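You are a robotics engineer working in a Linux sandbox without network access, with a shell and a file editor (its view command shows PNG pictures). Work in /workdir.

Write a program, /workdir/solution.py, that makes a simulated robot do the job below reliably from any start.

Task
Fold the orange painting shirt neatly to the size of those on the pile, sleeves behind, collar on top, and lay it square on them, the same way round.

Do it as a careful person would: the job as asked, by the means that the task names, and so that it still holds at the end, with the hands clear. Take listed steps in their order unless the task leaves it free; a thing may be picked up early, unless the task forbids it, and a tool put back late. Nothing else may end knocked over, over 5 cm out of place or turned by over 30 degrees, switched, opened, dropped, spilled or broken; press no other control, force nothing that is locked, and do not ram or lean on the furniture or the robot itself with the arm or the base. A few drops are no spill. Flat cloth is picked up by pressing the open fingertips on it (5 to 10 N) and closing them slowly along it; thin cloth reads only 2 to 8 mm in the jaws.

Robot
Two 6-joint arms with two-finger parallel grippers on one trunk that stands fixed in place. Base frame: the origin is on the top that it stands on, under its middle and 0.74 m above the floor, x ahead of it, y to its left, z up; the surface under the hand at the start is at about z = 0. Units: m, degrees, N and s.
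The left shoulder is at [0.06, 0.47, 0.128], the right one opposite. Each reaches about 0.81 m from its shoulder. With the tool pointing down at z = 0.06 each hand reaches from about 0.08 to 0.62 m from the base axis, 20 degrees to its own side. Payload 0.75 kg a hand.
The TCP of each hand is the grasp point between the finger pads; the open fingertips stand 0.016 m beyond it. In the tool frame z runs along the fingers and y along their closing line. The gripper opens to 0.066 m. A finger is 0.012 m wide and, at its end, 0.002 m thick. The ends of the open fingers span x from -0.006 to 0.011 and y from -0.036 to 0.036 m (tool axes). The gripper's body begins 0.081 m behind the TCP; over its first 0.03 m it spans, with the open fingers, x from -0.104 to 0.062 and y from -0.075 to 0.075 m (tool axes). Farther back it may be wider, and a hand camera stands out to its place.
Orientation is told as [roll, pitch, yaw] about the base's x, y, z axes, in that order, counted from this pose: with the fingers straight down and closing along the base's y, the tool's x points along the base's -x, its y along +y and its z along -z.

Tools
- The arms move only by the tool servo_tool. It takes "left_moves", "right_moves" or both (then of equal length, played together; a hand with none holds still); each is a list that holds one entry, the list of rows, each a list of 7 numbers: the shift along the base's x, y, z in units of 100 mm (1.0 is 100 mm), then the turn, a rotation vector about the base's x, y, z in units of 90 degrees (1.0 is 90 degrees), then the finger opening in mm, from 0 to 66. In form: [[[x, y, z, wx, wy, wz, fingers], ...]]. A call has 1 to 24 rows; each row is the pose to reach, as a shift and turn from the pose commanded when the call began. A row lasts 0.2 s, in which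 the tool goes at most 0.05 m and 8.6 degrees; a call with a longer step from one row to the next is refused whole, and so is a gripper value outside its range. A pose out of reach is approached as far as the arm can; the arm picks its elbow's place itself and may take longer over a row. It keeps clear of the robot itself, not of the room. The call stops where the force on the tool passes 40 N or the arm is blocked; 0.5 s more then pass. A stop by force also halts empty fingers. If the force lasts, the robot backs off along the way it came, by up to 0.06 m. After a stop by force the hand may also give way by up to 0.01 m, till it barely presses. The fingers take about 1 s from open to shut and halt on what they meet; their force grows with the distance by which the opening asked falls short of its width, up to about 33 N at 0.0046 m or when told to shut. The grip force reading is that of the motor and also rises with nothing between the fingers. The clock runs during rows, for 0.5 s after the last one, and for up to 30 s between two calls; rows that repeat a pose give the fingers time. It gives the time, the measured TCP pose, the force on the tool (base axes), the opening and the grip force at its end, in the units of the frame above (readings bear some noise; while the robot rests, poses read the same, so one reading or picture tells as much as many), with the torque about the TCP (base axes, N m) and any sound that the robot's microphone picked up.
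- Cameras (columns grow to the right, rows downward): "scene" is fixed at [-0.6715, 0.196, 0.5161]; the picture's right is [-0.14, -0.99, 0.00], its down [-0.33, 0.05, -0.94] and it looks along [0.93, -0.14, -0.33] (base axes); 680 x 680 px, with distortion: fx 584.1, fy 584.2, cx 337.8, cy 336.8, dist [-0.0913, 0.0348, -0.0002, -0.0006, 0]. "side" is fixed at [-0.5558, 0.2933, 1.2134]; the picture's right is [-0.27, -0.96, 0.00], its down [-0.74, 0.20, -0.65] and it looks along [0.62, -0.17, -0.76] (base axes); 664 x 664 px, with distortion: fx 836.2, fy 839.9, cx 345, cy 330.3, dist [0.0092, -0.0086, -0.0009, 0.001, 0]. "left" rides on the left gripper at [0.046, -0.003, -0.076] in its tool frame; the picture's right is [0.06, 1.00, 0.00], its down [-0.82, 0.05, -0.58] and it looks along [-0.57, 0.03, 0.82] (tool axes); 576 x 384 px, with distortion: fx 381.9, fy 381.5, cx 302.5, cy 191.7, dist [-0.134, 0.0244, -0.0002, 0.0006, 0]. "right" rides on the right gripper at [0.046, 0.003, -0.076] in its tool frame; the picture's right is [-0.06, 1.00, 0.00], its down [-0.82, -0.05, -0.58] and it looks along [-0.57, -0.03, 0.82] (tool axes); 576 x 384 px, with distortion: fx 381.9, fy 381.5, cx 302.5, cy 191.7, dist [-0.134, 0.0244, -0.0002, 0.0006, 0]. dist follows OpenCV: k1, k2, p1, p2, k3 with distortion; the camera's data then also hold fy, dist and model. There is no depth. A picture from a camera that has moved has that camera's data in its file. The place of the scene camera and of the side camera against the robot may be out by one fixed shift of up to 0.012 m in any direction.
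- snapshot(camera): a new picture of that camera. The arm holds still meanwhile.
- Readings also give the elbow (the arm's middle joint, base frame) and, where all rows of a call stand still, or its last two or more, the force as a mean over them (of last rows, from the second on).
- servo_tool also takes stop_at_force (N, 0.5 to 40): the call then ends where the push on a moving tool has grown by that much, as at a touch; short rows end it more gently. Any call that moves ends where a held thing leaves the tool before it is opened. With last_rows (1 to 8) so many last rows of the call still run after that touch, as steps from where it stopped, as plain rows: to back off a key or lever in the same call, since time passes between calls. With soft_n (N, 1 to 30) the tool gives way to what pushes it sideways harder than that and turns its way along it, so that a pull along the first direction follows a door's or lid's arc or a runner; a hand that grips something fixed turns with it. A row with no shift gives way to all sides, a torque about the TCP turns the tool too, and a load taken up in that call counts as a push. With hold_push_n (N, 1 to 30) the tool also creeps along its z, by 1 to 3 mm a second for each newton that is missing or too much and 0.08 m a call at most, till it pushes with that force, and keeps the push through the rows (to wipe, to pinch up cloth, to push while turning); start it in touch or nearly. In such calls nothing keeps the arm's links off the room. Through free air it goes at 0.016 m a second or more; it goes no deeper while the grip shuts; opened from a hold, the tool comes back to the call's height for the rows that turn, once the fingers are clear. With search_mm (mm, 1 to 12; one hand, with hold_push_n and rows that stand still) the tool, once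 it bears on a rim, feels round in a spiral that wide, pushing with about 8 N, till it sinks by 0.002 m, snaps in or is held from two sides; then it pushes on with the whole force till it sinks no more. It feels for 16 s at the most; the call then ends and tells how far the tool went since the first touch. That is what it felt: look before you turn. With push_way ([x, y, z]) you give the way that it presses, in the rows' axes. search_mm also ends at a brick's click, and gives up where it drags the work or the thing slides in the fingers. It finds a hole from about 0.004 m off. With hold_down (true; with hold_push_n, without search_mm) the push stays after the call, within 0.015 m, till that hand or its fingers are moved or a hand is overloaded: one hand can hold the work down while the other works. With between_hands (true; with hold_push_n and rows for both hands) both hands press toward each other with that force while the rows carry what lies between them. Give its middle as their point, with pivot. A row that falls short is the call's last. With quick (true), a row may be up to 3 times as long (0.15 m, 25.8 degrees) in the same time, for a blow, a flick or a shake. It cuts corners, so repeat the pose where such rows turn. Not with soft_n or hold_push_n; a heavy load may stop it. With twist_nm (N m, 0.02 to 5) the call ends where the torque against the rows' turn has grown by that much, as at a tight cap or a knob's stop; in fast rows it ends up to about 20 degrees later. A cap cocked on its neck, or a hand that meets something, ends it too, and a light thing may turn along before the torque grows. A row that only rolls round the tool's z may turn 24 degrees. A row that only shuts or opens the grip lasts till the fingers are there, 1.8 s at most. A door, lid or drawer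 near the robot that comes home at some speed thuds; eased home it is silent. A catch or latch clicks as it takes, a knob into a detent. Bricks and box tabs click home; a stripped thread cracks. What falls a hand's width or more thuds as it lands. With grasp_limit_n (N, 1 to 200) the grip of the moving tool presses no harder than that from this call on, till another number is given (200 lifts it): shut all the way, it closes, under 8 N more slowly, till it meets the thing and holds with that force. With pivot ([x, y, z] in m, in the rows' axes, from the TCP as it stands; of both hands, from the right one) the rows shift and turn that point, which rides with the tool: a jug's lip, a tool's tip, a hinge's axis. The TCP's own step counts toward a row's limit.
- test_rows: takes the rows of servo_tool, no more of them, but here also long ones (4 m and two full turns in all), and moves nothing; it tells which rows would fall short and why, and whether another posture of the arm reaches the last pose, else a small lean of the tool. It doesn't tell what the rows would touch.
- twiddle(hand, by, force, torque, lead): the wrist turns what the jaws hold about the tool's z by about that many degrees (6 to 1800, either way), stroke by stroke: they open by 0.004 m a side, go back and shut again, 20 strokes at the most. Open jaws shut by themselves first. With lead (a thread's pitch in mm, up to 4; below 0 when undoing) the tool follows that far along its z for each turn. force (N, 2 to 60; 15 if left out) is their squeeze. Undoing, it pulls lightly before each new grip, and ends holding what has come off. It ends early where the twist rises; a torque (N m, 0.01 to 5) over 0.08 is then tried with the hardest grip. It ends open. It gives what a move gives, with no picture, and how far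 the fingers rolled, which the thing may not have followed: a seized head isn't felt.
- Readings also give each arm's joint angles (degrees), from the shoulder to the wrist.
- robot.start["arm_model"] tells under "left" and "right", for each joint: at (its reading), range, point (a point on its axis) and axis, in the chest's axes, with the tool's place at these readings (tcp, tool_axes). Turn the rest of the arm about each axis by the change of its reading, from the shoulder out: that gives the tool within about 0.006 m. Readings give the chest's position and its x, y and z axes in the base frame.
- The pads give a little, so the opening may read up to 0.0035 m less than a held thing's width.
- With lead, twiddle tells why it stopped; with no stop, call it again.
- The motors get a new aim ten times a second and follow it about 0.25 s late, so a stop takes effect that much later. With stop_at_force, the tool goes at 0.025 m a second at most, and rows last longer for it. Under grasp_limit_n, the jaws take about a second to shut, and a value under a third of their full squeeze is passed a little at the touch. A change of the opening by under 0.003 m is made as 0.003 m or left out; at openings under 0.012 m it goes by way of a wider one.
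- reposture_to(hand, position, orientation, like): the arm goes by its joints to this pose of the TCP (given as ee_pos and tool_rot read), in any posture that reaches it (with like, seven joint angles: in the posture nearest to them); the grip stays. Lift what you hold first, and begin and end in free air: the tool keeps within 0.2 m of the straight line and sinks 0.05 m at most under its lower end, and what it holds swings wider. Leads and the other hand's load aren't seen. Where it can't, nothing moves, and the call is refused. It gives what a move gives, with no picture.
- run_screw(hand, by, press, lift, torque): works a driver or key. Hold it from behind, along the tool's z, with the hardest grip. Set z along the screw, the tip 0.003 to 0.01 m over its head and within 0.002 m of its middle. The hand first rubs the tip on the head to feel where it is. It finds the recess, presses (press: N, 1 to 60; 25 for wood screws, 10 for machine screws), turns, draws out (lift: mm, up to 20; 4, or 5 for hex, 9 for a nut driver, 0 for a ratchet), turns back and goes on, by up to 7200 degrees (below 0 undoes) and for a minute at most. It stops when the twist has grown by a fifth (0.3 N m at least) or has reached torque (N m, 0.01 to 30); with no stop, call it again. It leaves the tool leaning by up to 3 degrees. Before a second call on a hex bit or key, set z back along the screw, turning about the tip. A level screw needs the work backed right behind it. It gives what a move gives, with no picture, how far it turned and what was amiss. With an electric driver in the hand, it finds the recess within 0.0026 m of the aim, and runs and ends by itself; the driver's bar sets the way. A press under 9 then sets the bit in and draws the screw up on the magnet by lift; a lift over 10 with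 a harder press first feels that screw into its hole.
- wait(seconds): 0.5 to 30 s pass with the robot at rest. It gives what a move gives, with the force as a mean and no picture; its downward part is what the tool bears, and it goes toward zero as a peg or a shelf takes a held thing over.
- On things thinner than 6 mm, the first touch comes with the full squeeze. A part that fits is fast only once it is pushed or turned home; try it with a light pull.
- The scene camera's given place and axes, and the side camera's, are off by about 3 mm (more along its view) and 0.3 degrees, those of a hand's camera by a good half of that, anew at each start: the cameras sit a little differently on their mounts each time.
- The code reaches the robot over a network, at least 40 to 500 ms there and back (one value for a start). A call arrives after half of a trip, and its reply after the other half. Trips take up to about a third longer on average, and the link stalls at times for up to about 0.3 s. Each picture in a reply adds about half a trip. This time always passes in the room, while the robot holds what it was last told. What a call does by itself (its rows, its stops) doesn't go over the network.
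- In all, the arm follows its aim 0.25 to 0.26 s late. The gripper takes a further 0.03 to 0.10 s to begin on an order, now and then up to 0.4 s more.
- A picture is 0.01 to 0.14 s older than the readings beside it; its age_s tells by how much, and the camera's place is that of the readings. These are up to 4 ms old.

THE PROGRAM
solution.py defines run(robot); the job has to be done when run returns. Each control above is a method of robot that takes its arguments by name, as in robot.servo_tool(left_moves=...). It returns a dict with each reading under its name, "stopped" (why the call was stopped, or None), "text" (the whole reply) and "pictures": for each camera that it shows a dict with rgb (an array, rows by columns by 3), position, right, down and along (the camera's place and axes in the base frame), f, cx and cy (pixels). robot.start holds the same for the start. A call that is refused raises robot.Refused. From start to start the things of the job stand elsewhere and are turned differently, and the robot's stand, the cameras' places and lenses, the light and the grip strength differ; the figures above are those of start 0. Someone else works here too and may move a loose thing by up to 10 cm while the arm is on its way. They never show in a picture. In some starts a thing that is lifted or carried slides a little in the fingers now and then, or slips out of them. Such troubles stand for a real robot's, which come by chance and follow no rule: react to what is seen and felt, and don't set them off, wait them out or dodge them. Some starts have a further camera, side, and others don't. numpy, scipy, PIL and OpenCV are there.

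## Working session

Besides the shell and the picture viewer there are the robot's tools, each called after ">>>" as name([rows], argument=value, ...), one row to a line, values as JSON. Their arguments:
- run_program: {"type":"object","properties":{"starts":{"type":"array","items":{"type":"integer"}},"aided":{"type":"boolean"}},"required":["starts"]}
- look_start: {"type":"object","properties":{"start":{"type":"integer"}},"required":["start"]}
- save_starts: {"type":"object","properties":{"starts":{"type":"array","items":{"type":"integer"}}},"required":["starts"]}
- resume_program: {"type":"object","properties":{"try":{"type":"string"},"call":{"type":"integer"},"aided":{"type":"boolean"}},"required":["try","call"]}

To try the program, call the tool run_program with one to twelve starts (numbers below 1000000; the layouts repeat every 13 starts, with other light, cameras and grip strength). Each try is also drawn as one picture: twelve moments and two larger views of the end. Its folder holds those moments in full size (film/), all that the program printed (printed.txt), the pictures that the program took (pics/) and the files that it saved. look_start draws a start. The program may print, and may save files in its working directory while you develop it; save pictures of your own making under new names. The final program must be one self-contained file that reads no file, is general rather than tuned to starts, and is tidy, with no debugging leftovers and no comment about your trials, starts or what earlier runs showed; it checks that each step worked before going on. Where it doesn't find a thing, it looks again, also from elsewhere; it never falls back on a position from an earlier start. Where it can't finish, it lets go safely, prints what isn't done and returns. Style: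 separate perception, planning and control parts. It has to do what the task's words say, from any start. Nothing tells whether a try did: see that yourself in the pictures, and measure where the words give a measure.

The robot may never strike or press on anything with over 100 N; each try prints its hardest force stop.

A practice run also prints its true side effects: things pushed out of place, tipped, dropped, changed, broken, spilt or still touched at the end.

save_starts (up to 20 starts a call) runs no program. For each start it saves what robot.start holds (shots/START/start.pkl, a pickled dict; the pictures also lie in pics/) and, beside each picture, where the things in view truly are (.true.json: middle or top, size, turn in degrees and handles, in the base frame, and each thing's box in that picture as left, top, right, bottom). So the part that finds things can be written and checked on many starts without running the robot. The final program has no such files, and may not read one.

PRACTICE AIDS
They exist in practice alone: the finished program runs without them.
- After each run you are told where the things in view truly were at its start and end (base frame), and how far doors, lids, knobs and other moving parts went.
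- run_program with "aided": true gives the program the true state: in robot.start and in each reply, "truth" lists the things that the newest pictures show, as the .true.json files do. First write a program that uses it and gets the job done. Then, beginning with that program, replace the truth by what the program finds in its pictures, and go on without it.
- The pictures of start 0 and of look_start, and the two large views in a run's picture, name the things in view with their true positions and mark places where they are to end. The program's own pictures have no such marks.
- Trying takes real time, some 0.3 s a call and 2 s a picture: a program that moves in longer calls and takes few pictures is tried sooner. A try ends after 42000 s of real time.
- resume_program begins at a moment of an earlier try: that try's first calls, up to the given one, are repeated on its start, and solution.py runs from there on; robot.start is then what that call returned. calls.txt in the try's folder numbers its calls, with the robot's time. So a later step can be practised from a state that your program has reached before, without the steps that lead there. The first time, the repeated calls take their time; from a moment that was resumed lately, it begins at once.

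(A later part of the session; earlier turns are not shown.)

```bash
cd /workdir; cat src/40_job.py; cat dev/hooks.py; cat dev/x8.py
```

```text
# ======================================================================================
# The job: look, act and check, step by step
# ======================================================================================

MOST_ATTEMPTS, MOST_MOVES = 15, 60


class Job:
    def __init__(self, robot):
        self.arms = Arms(robot)
        self.bench = None
        self.cameras = {hand: self.arms.view(hand) for hand in HANDS}
        self.lookouts = {hand: Lookouts(view, self.arms.room) for hand, view in self.cameras.items()}
        self.sight = self.expected = None
        self.moves = self.misses = 0
        self.stacked = False

    def ease(self):
        """By how much (m) the checks' own margins are given up as the work drags on."""
        return 0.004 * np.clip((self.moves - 12) / 24, 0, 1)

    def view_of(self, points, used, hands=HANDS):
        """A picture of as many of the points as one camera can see, from another posture than those used."""
        points = points.reshape(-1, 3)
        points = points[::len(points) // 300 + 1]
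        offers = {hand: self.lookouts[hand].best(points, self.arms.posture[hand], used.get(hand, [])) for hand in hands}
        hand = max(offers, key=lambda hand: offers[hand][0])
        used.setdefault(hand, []).append(offers[hand][1])
        self.arms.take_up({hand: offers[hand][1]})
        return self.arms.view(hand)

    def search_pile(self):
        used = {}
        for spot in ([0.22, 0.25], [0.22, 0.25], [0.1, 0.2], [0.35, 0.3], [0.3, 0.1], [0.35, 0.45]):
            for hand in HANDS:
                area = np.multiply(spot, [1, SIDE[hand]]) + lattice([-0.2, -0.17], [0.2, 0.17], 0.03)
                pile = find_pile([self.view_of(at_height(area, 0), used, [hand])], USUAL_PILE_HEIGHT)
                if pile:
                    return pile
        raise Trouble("the pile of folded shirts was not found")

    def calibrate(self):
        """Find the errors of the arms' readings on the pile's print; gives the views taken and the print's place."""
        for seed in range(4):
            flower = at_height(self.search_pile().frame.origin, USUAL_PILE_HEIGHT)
            postures = [calibration_postures(self.cameras[hand], flower, self.arms.room, seed) for hand in HANDS]
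            views = []
            for pair in zip(*postures):
                self.arms.take_up(dict(zip(HANDS, pair)))
                views += [self.arms.view(hand) for hand in HANDS]
            errors, flower, agreeing = fit_joint_errors(views, flower)
            if all(sum(view.hand == hand for view in agreeing) >= 6 - (seed > 0) for hand in HANDS):
                self.arms.set_errors(errors)
                return agreeing, flower
        raise Trouble("the views of the pile do not agree")

    def settle_in(self):
        """Get to know the arms, the pile and the table."""
        views, flower = self.calibrate()
        for x, hand in itertools.product((-0.1, 0.5), HANDS):
            area = np.array([x, 0.2 * SIDE[hand]]) + lattice([-0.18, -0.08], [0.18, 0.08], 0.02)
            views.append(self.view_of(at_height(area, 0), {}, [hand]))
        self.bench = Bench(find_pile(views, flower[2], flower[:2]) or self.search_pile(), find_table_ends(views))
        self.arms.room = Room(*self.bench.walls)
        self.expected = box([0.05, 0], [0.35, 0.35 * self.bench.side])

    def chest_on(self, corners, height, near):
        """The chest of the folded shirt that lies about there, or None; and the view that shows it."""
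        used, depth = {}, depth_inside(polygon_mask(corners))
        for margin in (0.025, 0.08, 0.14):
            view = self.view_of(at_height(MAP_XY[depth > -margin], height), used, [self.bench.stacker])
            chest = find_chest(view, height, near)
            if chest:
                break
        return chest, view

    def check_pile(self):
        """Look whether the pile has moved. False if its top is not to be seen."""
        pile = self.bench.pile
        chest, _ = self.chest_on(pile.corners(), pile.height, pile.frame.origin)
        pile.frame = chest or pile.frame
        return chest is not None

    def survey(self, height):
        """Take pictures until the whole silhouette of the shirt is known, or the whole table is seen."""
        self.sight, used = Sight(self.bench, height), {}
        wanted = (depth_inside(polygon_mask(hull(self.expected))) > -0.02) & self.sight.ground
        for _ in range(7):
            self.sight.add(self.view_of(at_height(MAP_XY[wanted if wanted.any() else self.sight.ground], height), used))
            wanted = self.sight.gaps()
            if wanted.sum() < 25:
                break
        if self.sight.cloth is not None:
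            self.expected = self.sight.outline
        return self.sight

    def look(self, height=0.008):
        if self.survey(height).share() < 0.15:
            raise Trouble("the shirt is not where it was left")
        return self.sight

    def take_hold(self, move):
        """Pinch the cloth where a move begins. False if that failed, which leaves the cloth as it lay."""
        try:
            self.arms.approach(move)
        except Trouble:
            self.let_go()
            return False
        if self.arms.pinch(move, 9 if self.misses else 7):
            return True
        self.arms.back_out(move)
        return False

    def act(self, move):
        """Carry out a move; False if the hands got no hold."""
        if move is None:
            raise Trouble("the shirt is out of reach")
        self.moves += 1
        if not self.take_hold(move):
            self.misses += 1
            return False
        if move.hem:
            self.arms.follow(move, np.r_[move.pinch + 1:move.pause + 1], 0)
            hem = find_hem([self.arms.view(hand) for hand in HANDS], self.bench.pile, move.hem)
            if hem:
                first_possible(move.aim_at, [[hem]], 1)
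        self.arms.finish(move)
        self.expected, self.misses, self.arms.room.caution = move.outcome, 0, 0.0
        return True

    def insist(self, plan):
        """Carry out what plan makes of the newest sight of the shirt, looking again after a missed pinch."""
        for _ in range(3):
            if self.act(plan(self.sight)):
                return
            self.look(self.sight.height)
        raise Trouble("the fingers got no hold on the cloth")

    def let_go(self):
        """Put down what the hands still hold on the free half of the table, and lift them clear."""
        arms, bench = self.arms, self.bench
        holding = [hand for hand in HANDS if arms.holds(hand)]
        for hand in sorted(HANDS, key=lambda hand: (hand in holding, bool(bench) and hand == bench.folder)):
            tip = arms.tip(hand)
            try:
                if hand in holding and arms.opening[OTHER[hand]] > 0 and tip[2] > 0.05:
                    arms.go({OTHER[hand]: PARKED})
                    spot = np.array([0.25, bench.side * (0.28 if hand == bench.folder else 0.15)])
                    arms.lead(hand, [at_height(spot * [1, 0.2], max(tip[2], 0.3)), at_height(spot, 0.05)])
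                arms.open([hand], max(arms.opening[hand], 30))
                if arms.tip(hand)[2] < 0.12:
                    arms.lead(hand, [at_height(arms.tip(hand), 0.13)])
            except Trouble:
                arms.drop(hand)

    def spread(self):
        """Work the shirt open until it lies flat on its front; gives how it lies."""
        unfolding = Unfolding(self.bench, self.arms.room, self.moves)
        while self.moves < MOST_MOVES:
            covered = self.stacked or not self.check_pile()
            sight, self.stacked = self.survey(0.004), False
            if covered and sight.share() < 0.1:
                self.stacked = not self.act(plan_clearing(self.bench, self.arms.room)) and self.misses < 3
                continue
            if sight.cloth is None:
                raise Trouble("the shirt was not found")
            lie = fit_flat(sight)
            if is_flat(sight, lie, self.ease()) and not sight.shows_print():
                return lie
            stage, move = unfolding.choose(sight, lie, self.misses // 2)
            if self.act(move):
                unfolding.note(stage, move)
        raise Trouble("the shirt would not lie flat")

    def fold_sides(self, lie):
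        """Fold both sides with their sleeves onto the back; gives the heading of the strip that this makes."""
        bench = self.bench
        for sign in np.sign(lie.frame.ahead[1]) * np.array([-1, 1]):
            fold = side_fold(lie, sign, bench.pile.width)
            self.insist(lambda sight: plan_side_fold(bench, self.arms.room, sight, lie, sign, fold))
            lie = Lie(lie.frame, lie.folds + [fold], lie.strain).refined(self.look()).refined(self.sight)
            if not is_flat(self.sight, lie, 0.007 + self.ease()):
                raise Trouble("a side did not stay folded in")
        strip = Oblong(self.sight, lie.frame.angle)
        if abs(strip.width - bench.pile.width + 0.004) > 0.019 + self.ease() or strip.bulge > 0.02:
            raise Trouble("the sides are not folded to the pile's width")
        return strip.frame.angle

    def fold_in_half(self, angle):
        """Fold the collar end of the strip over its hem; gives the lane that the collar had in the strip."""
        bench, room = self.bench, self.arms.room
        self.check_pile()
        self.insist(lambda sight: plan_towing(bench, room, Oblong(sight, angle)))
        strip = Oblong(self.look(), angle)
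        if abs(strip.width - bench.pile.width) > 0.03 or abs(wrap(strip.frame.angle - angle)) > 0.25:
            raise Trouble("the sides came open")
        self.insist(lambda sight: plan_half_fold(bench, room, Oblong(sight, angle)))
        return strip.collar_lane

    def square_up(self, strip_lane):
        """Inspect the folded shirt on the table and set its upper half right if need be; gives the packet."""
        pile = self.bench.pile
        for attempt in range(3):
            self.check_pile()
            rim = hull(self.look(PACKET_HEIGHT / 2).outline)
            chest, _ = self.chest_on(rim, PACKET_HEIGHT, rim[np.argmax(pile.distance(rim))])
            packet = chest and Packet(self.sight, chest, strip_lane)
            if not (packet and packet.is_sound(pile, self.ease())):
                break
            last = attempt == 2 or not packet.collar_free
            if packet.is_square(pile, self.ease() + 0.003 * last):
                return packet
            if last:
                break
            self.act(plan_refolding(self.bench, self.arms.room, packet))
        raise Trouble("the shirt is not folded like the others")

    def stack(self, strip_lane):
        """Lay the folded shirt on the pile and see that it lies square on it."""
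        pile = self.bench.pile
        for _ in range(3):
            packet = self.square_up(strip_lane)
            self.stacked = True
            if self.act(plan_carrying(self.bench, self.arms.room, packet)):
                break
            self.stacked = False
        else:
            raise Trouble("the fingers got no hold on the folded shirt")
        chest, view = self.chest_on(pile.corners(), pile.height + PACKET_HEIGHT, pile.frame.origin)
        if chest is None:
            raise Trouble("the shirt came open on the pile")
        lying, target, middle = packet.frame_with(chest), place_on_pile(pile, packet), [packet.length / 2, 0]
        shift = np.abs(target.to_local(lying.to_table(middle)) - middle).max()
        if max(overhang(view, pile), shift, 0.11 * abs(wrap(lying.angle - target.angle))) > 0.016 + self.ease():
            raise Trouble("the shirt does not lie square on the pile")


def run(robot):
    job = Job(robot)
    for _ in range(MOST_ATTEMPTS):
        try:
            if job.bench is None:
                job.settle_in()
            job.stack(job.fold_in_half(job.fold_sides(job.spread())))
            fault = None
        except (Trouble, ValueError, IndexError) as trouble:
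            fault = trouble
            job.let_go()
        if fault is None or job.moves >= MOST_MOVES:
            break
    with contextlib.suppress(Trouble):
        job.arms.take_up({})
    print(f"Not done: the shirt is not folded and on the pile, as {fault}." if fault else "The shirt lies on the pile.")

# ---------------- dev hooks
import pickle, time, os, re, traceback
np.set_printoptions(precision=4, suppress=True, linewidth=220)
class Dev:
    calls=0; truth=None; state={}; f=None; t0=time.time()
def log(*a):
    if Dev.f is None: Dev.f=open('log.txt','a')
    print(*a,file=Dev.f,flush=True)
def shirt_truth():
    return next((t for t in Dev.truth or [] if 'painting' in t['name']),None)
def start_no(): return int(re.search(r'start(\d+)',os.getcwd()).group(1))
class Proxy:
    def __init__(s,r): s.r=r; s.start=r.start; s.Refused=r.Refused; Dev.truth=r.start.get('truth')
    def __getattr__(s,n):
        def f(**k):
            o=getattr(s.r,n)(**k); Dev.calls+=1
            if o.get('truth') and any('painting' in t['name'] for t in o['truth']): Dev.truth=o['truth']
            return o
        return f
def save_state(arms):
    d={k:v for k,v in arms.__dict__.items() if k not in('robot','room')}; d['room']=dict(arms.room.__dict__)
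    pickle.dump((d,Dev.state),open(f'd/st{Dev.calls:03d}.pkl','wb'))
def load_arms(robot,path):
    d,Dev.state=pickle.load(open(path,'rb')); a=Arms.__new__(Arms); a.__dict__.update(d); a.room=Room(); a.room.__dict__.update(d['room']); a.robot=robot
    casts=d.get('balance',{}); a.balance={h:WhiteBalance() for h in HANDS}
    for h,c in casts.items(): a.balance[h].casts=c
    Dev.calls=int(re.search(r'st(\d+)\.pkl',path).group(1)); return a
_send,_view=Arms.send,Arms.view
def send(self,tracks,openings,quick):
    try: _send(self,tracks,openings,quick)
    finally:
        o=self.reply
        x=[l for l in o['text'].split('\n') if not l.startswith(('left_','right_','clock','chest','left joints','right joints'))]
        for h in tracks:
            log(f"#{Dev.calls} t={o['clock']:.1f} r={time.time()-Dev.t0:.0f} {h[0]} n={len(tracks[h])}{'q' if quick else ''} tip",self.tip(h).round(3),'err',((self.tip(h,True)-self.tip(h))*1e3).round(1),'q',np.degrees(self.posture[h]).round().astype(int),'F',o[h+'_wrist_force'],'w',round(o[h+'_grip_width']*1e3,1),o[h+'_finger_force'],o['stopped'] or '',x or '')
        save_state(self)
def view(self,camera):
    v=_view(self,camera); d=dict(v.__dict__); d['rgb']=cv2.imencode('.png',v.rgb)[1]; d['truth']=Dev.truth
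    pickle.dump(d,open(f'd/v{Dev.calls:03d}_{camera}.pkl','wb')); t=shirt_truth(); v.no=Dev.calls
    log(f'#{Dev.calls} view {camera}',*([t['own_corners'],t['neck'],t['lies_open'],t['top_z'],'C',t['corners']] if t else []))
    if hasattr(self,'mount'): save_state(self)
    return v
Arms.send,Arms.view=send,view
def show(rgb,name,marks=(),polys=()):
    a=cv2.resize(rgb,None,fx=2,fy=2,interpolation=cv2.INTER_LINEAR)
    for p in polys: cv2.polylines(a,[np.int32(to_cells(p)[:,::-1]*2+1)],True,(0,255,0),1)
    for m in marks: cv2.circle(a,tuple(np.int32(to_cells(m)[::-1]*2+1).tolist()),4,(0,255,255),-1)
    cv2.imwrite(f'm{Dev.calls:03d}_{name}.jpg',a[::-1,::-1,::-1])
def lie_polys(lie):
    m=lie.depth(MAP_XY)>0
    P=lie.place(around(PATTERN,.004))
    for f in lie.folds: P=np.where(f.beyond(P)[:,None]>0,f.mirror(P),P)
    return [P]
def draw(rgb,marks=(),polys=(),cloth=None,half=.33,z=2):
    a=cv2.resize(rgb,None,fx=z,fy=z,interpolation=cv2.INTER_LINEAR)
    for p in polys: cv2.polylines(a,[np.int32(to_cells(p)[:,::-1]*z+z/2)],True,(0,255,0),1)
    for m in marks: cv2.circle(a,tuple(np.int32(to_cells(m)[::-1]*z+z/2).tolist()),4,(0,255,255),-1)
    if cloth is not None:
        P=MAP_XY[cloth]; c=np.int32(to_cells((P.min(0)+P.max(0))/2)*z); n=int(half/CELL*z)
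        a=np.pad(a,((n,n),(n,n),(0,0)))[c[0]:c[0]+2*n,c[1]:c[1]+2*n]
    return np.ascontiguousarray(a[::-1,::-1,::-1])
os.makedirs('d',exist_ok=True) if 'runs' in os.getcwd() else None

def VAR(name,options,salt=0):
    """balanced choice by start number"""
    import zlib
    k=STARTS.index(start_no()) if start_no() in STARTS else start_no()%12
    p=np.random.default_rng(zlib.crc32(name.encode())+salt).permutation(12); v=options[p[k]%len(options)]; log('VAR',name,v); return v
STARTS=[]; LIMIT=5400
class TimeUp(Exception): pass
def note(sight,name,lie=None,marks=(),polys=()):
    cv2.imwrite(f'm{Dev.calls:03d}_{name}.jpg',draw(sight.rgb,marks,(lie_polys(lie) if lie else [])+list(polys),sight.cloth))
    if lie: log('LIE',name,'misfit',round(lie.misfit(sight)*1e3,1),'lack',round(lie.lack(sight).max()*1e3),lie.frame.origin,round(np.degrees(lie.frame.angle)),'strain',lie.strain.round(3),'folds',len(lie.folds),'print',sight.petals.sum())
_look,_act,_settle,_lg=Job.survey,Job.act,Job.settle_in,Job.let_go
def look(self,*a,**k):
    s=_look(self,*a,**k); Dev.state.update(bench=self.bench,expected=self.expected,moves=self.moves); save_state(self.arms)
    pickle.dump(([v.no for v in s.views],s.height,pack_bench(self.bench)),open(f'd/look{Dev.calls:03d}.pkl','wb')); return s
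def pack_bench(b): p=b.pile; return {**b.__dict__,'pile':(p.frame.origin,p.frame.angle,p.height,p.tail,p.width)}
def unpack_bench(d):
    b=Bench.__new__(Bench); b.__dict__.update(d); p=d['pile']; b.pile=Pile(Frame(*p[:2]),*p[2:]); return b
def save_state(arms):
    d={k:v for k,v in arms.__dict__.items() if k not in('robot','room')}; d['room']=dict(arms.room.__dict__)
    st=dict(Dev.state); d['balance']={h:b.casts for h,b in arms.balance.items()}
    if 'bench' in st: st['bench']=pack_bench(st['bench'])
    pickle.dump((d,st),open(f'd/st{Dev.calls:03d}.pkl','wb'))
_mi=Move.__init__
def mi(self,*a,**k):
    self.name=[f.name for f in traceback.extract_stack() if f.name.startswith('plan_')][0][5:]; self.waypoints=a[2]
    try: _mi(self,*a,**k)
    except Trouble as e: log('noplan',self.name,e); raise
Move.__init__=mi
def co(self,move):
    if move is None: return _act(self,move)
    if time.time()-Dev.t0>LIMIT: raise TimeUp()
    log('MOVE',move.name,round(move.cost,2),len(move.rows),'from',move.waypoints[0][:,:3].round(3).tolist(),'to',move.waypoints[-1][:,:3].round(3).tolist())
    Dev.now=move
    r=_act(self,move); log('held',r); Dev.now=None
    if r: Dev.last=move
    return r
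Job.act=co
_fh=find_hem
def find_hem(views,pile,expected):
    r=_fh(views,pile,expected); t=shirt_truth()
    log('HEM',*((expected.to_local(r.origin).round(4),np.degrees(r.angle-expected.angle).round(1)) if r else [None]),'true',t and expected.to_local(np.array(t['own_corners'])[:2,:2]).ravel())
    if 'runs' in os.getcwd():
        xy=expected.to_table(lattice([-.12,-.2],[.2,.2],.001)); ims=[]
        for v in views:
            a=v.sample(at_height(xy,.008))[...,::-1].copy()
            for f,c in ((expected,(255,255,0)),(r,(0,255,0))):
                if f: cv2.polylines(a,[np.int32((expected.to_local(f.to_table([[.1,-.085],[0,-.085],[0,.085],[.1,.085]]))+[.12,.2])[:,::-1]*1000)],False,c,1)
            ims.append(a[::-1,::-1])
        cv2.imwrite(f'm{Dev.calls:03d}_hem.jpg',np.vstack(ims))
        pickle.dump(([v.no for v in views],expected.origin,expected.angle,(pile.frame.origin,pile.frame.angle,pile.height,pile.tail,pile.width)),open(f'd/hem{Dev.calls:03d}.pkl','wb'))
    return r
def settle(self):
    _settle(self); b=self.bench; p=b.pile
    log('BENCH',b.back,b.front,b.walls,b.folder,p.corners().mean(0),np.degrees(p.frame.angle),p.height,p.tail,p.width,{h:np.degrees(e[:6]).round(1) for h,e in self.arms.errors.items()})
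def lg(self): log('LETGO',traceback.format_exc().split('\n')[-2]); _lg(self)
Job.survey,Job.settle_in,Job.let_go=look,settle,lg
_pc=posture_costs
def posture_costs(hand,stroke,room,other):
    c,q=_pc(hand,stroke,room,other); bad=np.nonzero(~np.isfinite(c).any((1,2)))[0]
    if len(bad): log('blocked',hand,type(other).__name__,bad,stroke.points[bad[0]].round(3))
    return c,q

_ch=Unfolding.choose
def ch(self,sight,lie,skip):
    F=find_flanks(sight); t=shirt_truth()
    def err(f):
        if not t: return -1
        C=np.array(t['own_corners'])[:,:2]; return round(1e3*min(max(norm(f.hem-C[i]),norm(f.cuff-C[j])) for i,j in((0,3),(1,2))))
    log('STATE',self.stage,'misfit',round(lie.misfit(sight)*1e3,1),'lack',round(lie.lack(sight).max()*1e3),'share',round(sight.share(),2),'print',sight.petals.sum(),'flanks',[(round(f.doubt*1e3),err(f)) for f in F[:3]])
    marks=[];name='none'
    try:
        r=_ch(self,sight,lie,skip)
        if r[1]: marks=r[1].waypoints[0][:,:2]; name=r[1].name[:4]
        return r
    finally:
        if 'runs' in os.getcwd(): note(sight,name+(f'{F[0].doubt*1e3:.0f}' if F else ''),None,marks,lie_polys(lie) if lie.misfit(sight)<.02 else [])
Unfolding.choose=ch
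_pi=Arms.pinch
def pi(self,move,*a):
    try: return _pi(self,move,*a)
    finally:
        o=self.reply
        for h in move.hands: log(f"#{Dev.calls} t={o['clock']:.1f} PINCH {h[0]}",self.tip(h,True).round(4),'aim',self.tip(h).round(4),'F',o[h+'_wrist_force'],'w',round(o[h+'_grip_width']*1e3,1),o[h+'_finger_force'],o['stopped'] or '')
Arms.pinch=pi
def resumed(robot,run,n):
    job=Job.__new__(Job); job.arms=load_arms(Proxy(robot),f'/workdir/runs/{run:03d}_start{start_no()}/d/st{n:03d}.pkl')
    job.bench=unpack_bench(Dev.state['bench']); Dev.state['bench']=job.bench; job.expected=Dev.state['expected']; job.misses=0; job.moves=Dev.state.get('moves',0); job.stacked=False
    job.cameras={h:job.arms.view(h) for h in HANDS}; job.lookouts={h:Lookouts(v,Room()) for h,v in job.cameras.items()}
    return job
def closeup(v,c,ang,h,name):
    cv2.imwrite(f'm{Dev.calls:03d}_{name}.jpg',v.sample(at_height(Frame(c,ang).to_table(lattice([-.17,-.17],[.17,.17],.0006)),h))[::-1,::-1,::-1])
def oblique(job,c,h,name):
    arms=job.arms
    for hand in HANDS:
        P=at_height(c,h); places=P+.27*unit(at_height(heading(np.arange(24)*np.pi/12),.6))
        q,pl,_=camera_postures(job.cameras[hand],places,unit(P-places),arms.room)
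        pair={hand:q,OTHER[hand]:PARKED}; ok=(gap_between_arms(pair['left'],pair['right'])>.05)&((arm_balls(hand,q)[...,2]-BALL_RADII).min(-1)>.095)
        if not ok.any(): continue
        q=q[ok]; arms.take_up({hand:q[np.argmin(np.abs(q[:,5])+np.abs(q[:,3]))]}); cv2.imwrite(f'm{Dev.calls+1:03d}_{name}.jpg',arms.view(hand).rgb[...,::-1])

_isf=is_flat
def is_flat(sight,lie,ease=0):
    r=_isf(sight,lie,ease)
    if (r or lie.folds) and 'runs' in os.getcwd():
        note(sight,('side' if lie.folds else 'flat')+('' if r else 'BAD'),lie); log('halfwidths',[(-f.beyond(lie.place([[0,0],[.42,0]]))-FOLD_LOSS).round(3) for f in lie.folds])
    return r
def od(o): return f'{o.frame.origin.round(3)} {np.degrees(wrap(o.frame.angle)):.1f} L {o.length:.3f} W {o.width:.3f} bulge {o.bulge:.3f} tips {o.tips.ravel()} widths {np.diff(o.limits([.02,o.length/2,o.length-.05],1),axis=0)[0]}'
_pt,_ph,_il,_oh,_st=plan_towing,plan_half_fold,Packet.is_sound,overhang,Job.stack
def plan_towing(b,r,s): log('STRIP',od(s)); return _pt(b,r,s)
def plan_half_fold(b,r,s):
    log('TOWED',od(s))
    if 'runs' in os.getcwd(): note(s.sight,'towed',polys=[s.frame.to_table(s.corners())])
    return _ph(b,r,s)
def il(s,pile,ease):
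    r=_il(s,pile,ease); Dev.packet=s; t=shirt_truth()
    log('PACKET',r,s.is_square(pile,ease),od(s),'flower',s.frame.to_local(s.chest.origin),'ang',np.degrees(wrap(s.chest.angle-s.frame.angle)).round(1),f'skew {s.skew:.3f} stray {s.stray:.3f} gap {pile.distance(s.frame.to_table(s.tips)).min():.3f}',t and s.frame.to_local(np.array(t['own_corners'])[:2,:2]).ravel())
    if 'runs' in os.getcwd(): closeup(s.sight.views[0],s.frame.to_table([.115,0]),s.frame.angle,.018,('packet' if r else 'BAD')+f'{s.length*1e3:.0f}s{s.skew*1e3:.0f}')
    return r
Packet.is_sound=il
def overhang(v,pile):
    r=_oh(v,pile); c=find_chest(v,pile.height+PACKET_HEIGHT,pile.frame.origin); f=Dev.packet.frame_with(c); T=place_on_pile(pile,Dev.packet)
    log('TOP overhang',round(r,3),'shift',T.to_local(f.to_table([.11,0]))-[.11,0],'turn',np.degrees(wrap(f.angle-T.angle)).round(1),'gaps',np.abs(pile.frame.to_local(f.to_table(Dev.packet.corners()))-pile.frame.to_local(pile.corners())).max().round(3))
    closeup(v,pile.corners().mean(0),pile.frame.angle,pile.height+.02,'piled'); return r
_run=run
def run(robot):
    try: _run(Proxy(robot))
    except TimeUp: print('dev time limit')
LIMIT=10000
STARTS=[52,53,54,55,56,57,58,59,61,62,63,64]
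_stack=Job.stack
def pat(self):
    arms,pile,h=self.arms,self.bench.pile,self.bench.stacker; f=pile.frame
    P=[]
    for lane in (-.045,.045):
        for z in (.07,.03,.012,.012,.012,.03,.07): P.append(at_height(f.to_table([-pile.tail+.028,lane]),pile.height+z))
    st=Stroke(h,trace([waypoint(np.array([p]),f.angle,1) for p in P])[:,0]); tr,_=plan_strokes({h:st},arms.room,{OTHER[h]:PARKED})
    arms.take_up({h:tr[h][0]},45); arms.play({h:tr[h][1:]}); log('PATTED')
    self.chest_on(pile.corners(),pile.height+PACKET_HEIGHT,pile.frame.origin)
def stack(self,*a):
    _stack(self,*a); pile=self.bench.pile; log('STACKED',shirt_truth())
    try:
        oblique(self,pile.corners().mean(0),pile.height+.02,'ob')
        if start_no()%2 and time.time()-Dev.t0<LIMIT:
            pat(self); log('AFTERPAT',shirt_truth()); oblique(self,pile.corners().mean(0),pile.height+.02,'obp')
    except Trouble as e: log('dev trouble',e)
Job.stack=stack
_run2=run
def run(robot):
    global SHOULDER_LANE
    SHOULDER_LANE=VAR('lane',[.06,.068])
    _run2(robot)
```

```bash
cd /workdir; grep -h -B3 -A6 "PINCH.*left the" runs/021_start5[25]/log.txt | cut -c1-260 | head -80
```

```text
#236 t=476.0 r=5625 r n=12q tip [ 0.199 -0.045  0.075] err [-0.3  1.6 -3.9] q [72 18 93  1 65 -6] F [-0.6, -2.7, 0.7] w 38.9 0.1  
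#239 t=478.5 r=5640 l n=2 tip [0.299 0.39  0.004] err [-1.4  1.5  1.8] q [ 19  -4 139   0  45 -84] F [0.2, -1.0, 1.2] w 38.9 0.0  
#239 t=478.5 r=5640 r n=2 tip [ 0.199 -0.045  0.004] err [-0.7  1.2  2.9] q [72 24 98  1 53 -6] F [0.4, 0.6, 1.3] w 38.9 0.0  
#240 t=482.3 PINCH l [0.2996 0.391  0.0023] aim [0.2996 0.391  0.0023] F [-0.6, 0.2, 5.3] w 14.1 0.1 stopped in row 11 (right hand): the held thing left the tool; the commanded pose is now the measured one
#240 t=482.3 PINCH r [ 0.201  -0.045  -0.0005] aim [ 0.201  -0.045  -0.0005] F [-0.5, 1.0, 1.5] w 14.1 0.1 stopped in row 11 (right hand): the held thing left the tool; the commanded pose is now the measured one
LETGO <run_path>.Trouble: a move was cut short (stopped in row 11 (right hand): the held thing left the tool; the commanded pose is now the measured one)
#241 t=483.3 r=5747 r n=1 tip [ 0.201 -0.045 -0.001] err [ 0.9  0.3 -0.2] q [71 24 99  1 52 -6] F [0.5, 2.2, 0.4] w 30.3 0.1  
#242 t=484.7 r=5776 r n=4 tip [ 0.201 -0.045  0.13 ] err [-0.3 -2.  -4.4] q [71 15 86  1 74 -9] F [0.3, 0.1, -1.0] w 30.3 0.1  
#243 t=485.7 r=5796 l n=1 tip [0.3   0.391 0.002] err [ 0.1 -0.1  0.2] q [ 19  -4 139   0  44 -84] F [-0.9, 0.4, 4.1] w 30.0 0.1  
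#244 t=487.2 r=5824 l n=4 tip [0.3   0.391 0.13 ] err [-3.5  0.4 -1.1] q [ 19 -18 125   0  73 -81] F [0.2, -0.1, -1.7] w 30.3 0.0  
#245 t=489.6 r=5830 l n=7q tip [0.207 0.404 0.343] err [0.1 4.6 1.2] q [ 25 -42 100   0 105 -81] F [0.1, -0.2, -1.5] w 65.9 0.1  
```

```bash
cd /workdir; grep -h "PINCH" runs/021_*/log.txt | awk 'length($0)>135' | cut -c1-300; grep -h "LETGO" runs/021_*/log.txt | sort | uniq -c; cat dev/ed.py; cat dev/fakeall.sh; cat dev/fsum.sh; cat dev/tr.sh
```

```text
#71 t=145.1 PINCH l [0.3025 0.4227 0.0004] aim [0.3025 0.4227 0.0004] F [-1.0, 0.6, 5.6] w 13.0 0.5 stopped in row 11 (right hand): the held thing left the tool; the commanded pose is now the measured one
#71 t=145.1 PINCH r [ 0.2008 -0.0409 -0.0016] aim [ 0.2008 -0.0409 -0.0016] F [0.2, -0.4, 0.8] w 10.9 0.1 stopped in row 11 (right hand): the held thing left the tool; the commanded pose is now the measured one
#240 t=482.3 PINCH l [0.2996 0.391  0.0023] aim [0.2996 0.391  0.0023] F [-0.6, 0.2, 5.3] w 14.1 0.1 stopped in row 11 (right hand): the held thing left the tool; the commanded pose is now the measured one
#240 t=482.3 PINCH r [ 0.201  -0.045  -0.0005] aim [ 0.201  -0.045  -0.0005] F [-0.5, 1.0, 1.5] w 14.1 0.1 stopped in row 11 (right hand): the held thing left the tool; the commanded pose is now the measured one
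#369 t=803.0 PINCH l [0.348  0.3211 0.0018] aim [0.348  0.3211 0.0018] F [0.2, 0.0, 5.0] w 18.7 3.6 stopped in row 10 (left hand): the held thing left the tool; the commanded pose is now the measured one
#369 t=803.0 PINCH r [ 0.1897 -0.0354  0.0058] aim [ 0.1897 -0.0354  0.0058] F [-0.4, -0.7, 4.6] w 20.0 0.1 stopped in row 10 (left hand): the held thing left the tool; the commanded pose is now the measured one
#181 t=415.1 PINCH r [ 0.2405 -0.4698  0.0009] aim [ 0.2405 -0.4698  0.0009] F [-2.8, -1.2, 3.9] w 14.6 0.0 stopped in row 11 (right hand): the held thing left the tool; the commanded pose is now the measured one
#181 t=415.1 PINCH l [ 0.1701 -0.0167  0.0014] aim [ 0.1701 -0.0167  0.0014] F [-0.9, 2.6, -0.3] w 13.7 0.0 stopped in row 11 (right hand): the held thing left the tool; the commanded pose is now the measured one
#314 t=698.0 PINCH l [0.2097 0.2435 0.0024] aim [0.2097 0.2435 0.0024] F [-0.9, 1.0, 5.1] w 13.6 0.1 stopped in row 12 (right hand): the held thing left the tool; the commanded pose is now the measured one
#314 t=698.0 PINCH r [0.4728 0.0489 0.0246] aim [0.4728 0.0489 0.0246] F [-4.0, -1.7, 0.2] w 14.0 0.1 stopped in row 12 (right hand): the held thing left the tool; the commanded pose is now the measured one
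#388 t=826.1 PINCH l [0.5781 0.4957 0.0026] aim [0.5781 0.4957 0.0026] F [-6.1, 0.6, 6.7] w 18.0 0.1 stopped in row 10 (left hand): the held thing left the tool; the commanded pose is now the measured one
#415 t=879.1 PINCH l [0.2569 0.3966 0.0025] aim [0.2569 0.3966 0.0025] F [0.1, 0.3, 6.0] w 13.6 0.1 stopped in row 11 (right hand): the held thing left the tool; the commanded pose is now the measured one
#415 t=879.1 PINCH r [ 0.1794 -0.0438  0.0014] aim [ 0.1794 -0.0438  0.0014] F [0.2, -0.8, -0.7] w 14.0 0.0 stopped in row 11 (right hand): the held thing left the tool; the commanded pose is now the measured one
#194 t=499.2 PINCH r [ 0.2586 -0.3995  0.0012] aim [ 0.2586 -0.3995  0.0012] F [2.2, 1.1, 5.0] w 13.7 0.2 stopped in row 11 (left hand): the held thing left the tool; the commanded pose is now the measured one
#194 t=499.2 PINCH l [ 0.1728 -0.0082  0.001 ] aim [ 0.1728 -0.0082  0.001 ] F [1.5, -0.5, 0.7] w 10.7 0.9 stopped in row 11 (left hand): the held thing left the tool; the commanded pose is now the measured one
#239 t=615.7 PINCH r [ 0.1165 -0.3014 -0.0016] aim [ 0.1165 -0.3014 -0.0016] F [0.3, 0.3, 0.1] w 12.9 0.1 stopped in row 11 (right hand): the held thing left the tool; the commanded pose is now the measured one
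     15 LETGO <run_path>.Trouble: a move was cut short (it fell short)
      2 LETGO <run_path>.Trouble: a move was cut short (stopped in row 10 (left hand): the held thing left the tool; the commanded pose is now the measured one)
      1 LETGO <run_path>.Trouble: a move was cut short (stopped in row 11 (left hand): the held thing left the tool; the commanded pose is now the measured one)
      5 LETGO <run_path>.Trouble: a move was cut short (stopped in row 11 (right hand): the held thing left the tool; the commanded pose is now the measured one)
      1 LETGO <run_path>.Trouble: a move was cut short (stopped in row 12 (right hand): the held thing left the tool; the commanded pose is now the measured one)
      1 LETGO <run_path>.Trouble: the cloth slipped out of the fingers
      2 LETGO <run_path>.Trouble: the fingers got no hold on the cloth
      2 LETGO <run_path>.Trouble: the shirt does not lie square on the pile
      4 LETGO <run_path>.Trouble: the shirt is not folded like the others
def sub(f,a,b):
    f='/workdir/'+f; s=open(f).read(); assert s.count(a)==1,(f,a,s.count(a)); open(f,'w').write(s.replace(a,b))
def between(f,a,b,new):
    f='/workdir/'+f; s=open(f).read(); i=s.index(a); j=s.index(b,i+1) if b else len(s); open(f,'w').write(s[:i]+new+s[j:])
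#!/bin/bash
export OMP_NUM_THREADS=1 OPENBLAS_NUM_THREADS=1
cd /workdir; echo ${@:-0 1 2 3 4 5 6 7 8 9 10 11 12} | xargs -n1 -P2 python3 dev/fake.py 2>&1 | tail -40 | tr '\n' ';' | sed 's/; /\n /g'; echo
#!/bin/bash
for d in /tmp/runs/fake_start*; do echo ${d##*start}: $(grep -h "^VAR\|^MOVE\|noplan\|LETGO\|TRANSFER\|held False" $d/log.txt | awk '{print $1=="MOVE"? substr($2,1,4) : ($1=="noplan"? "!" substr($2,1,4) : ($1=="VAR"? $2"="$3$4 : ($1=="held"? "MISS" : "["substr($0,index($0,":")+1,70)"]")))}' | tr '\n' ' ' | cut -c1-${2:-420}); done
#!/bin/bash
cd /workdir/dev; export OMP_NUM_THREADS=1 OPENBLAS_NUM_THREADS=1; (./py t_reach.py 0 1 2 3 4 5 6 > /tmp/a.txt 2>&1 & ./py t_reach.py 7 8 9 10 11 12 > /tmp/b.txt 2>&1; wait); cat /tmp/a.txt /tmp/b.txt | sed 's/tilt/t/g; s/ tw-\?[0-3]\b//g; s/cost //; s/ n [0-9]*//; s/ 0\./ ./g; s/r0\././g' | tr -d '\n' | sed 's/\([0-9]* lay\)/\n\1/g'; echo
```

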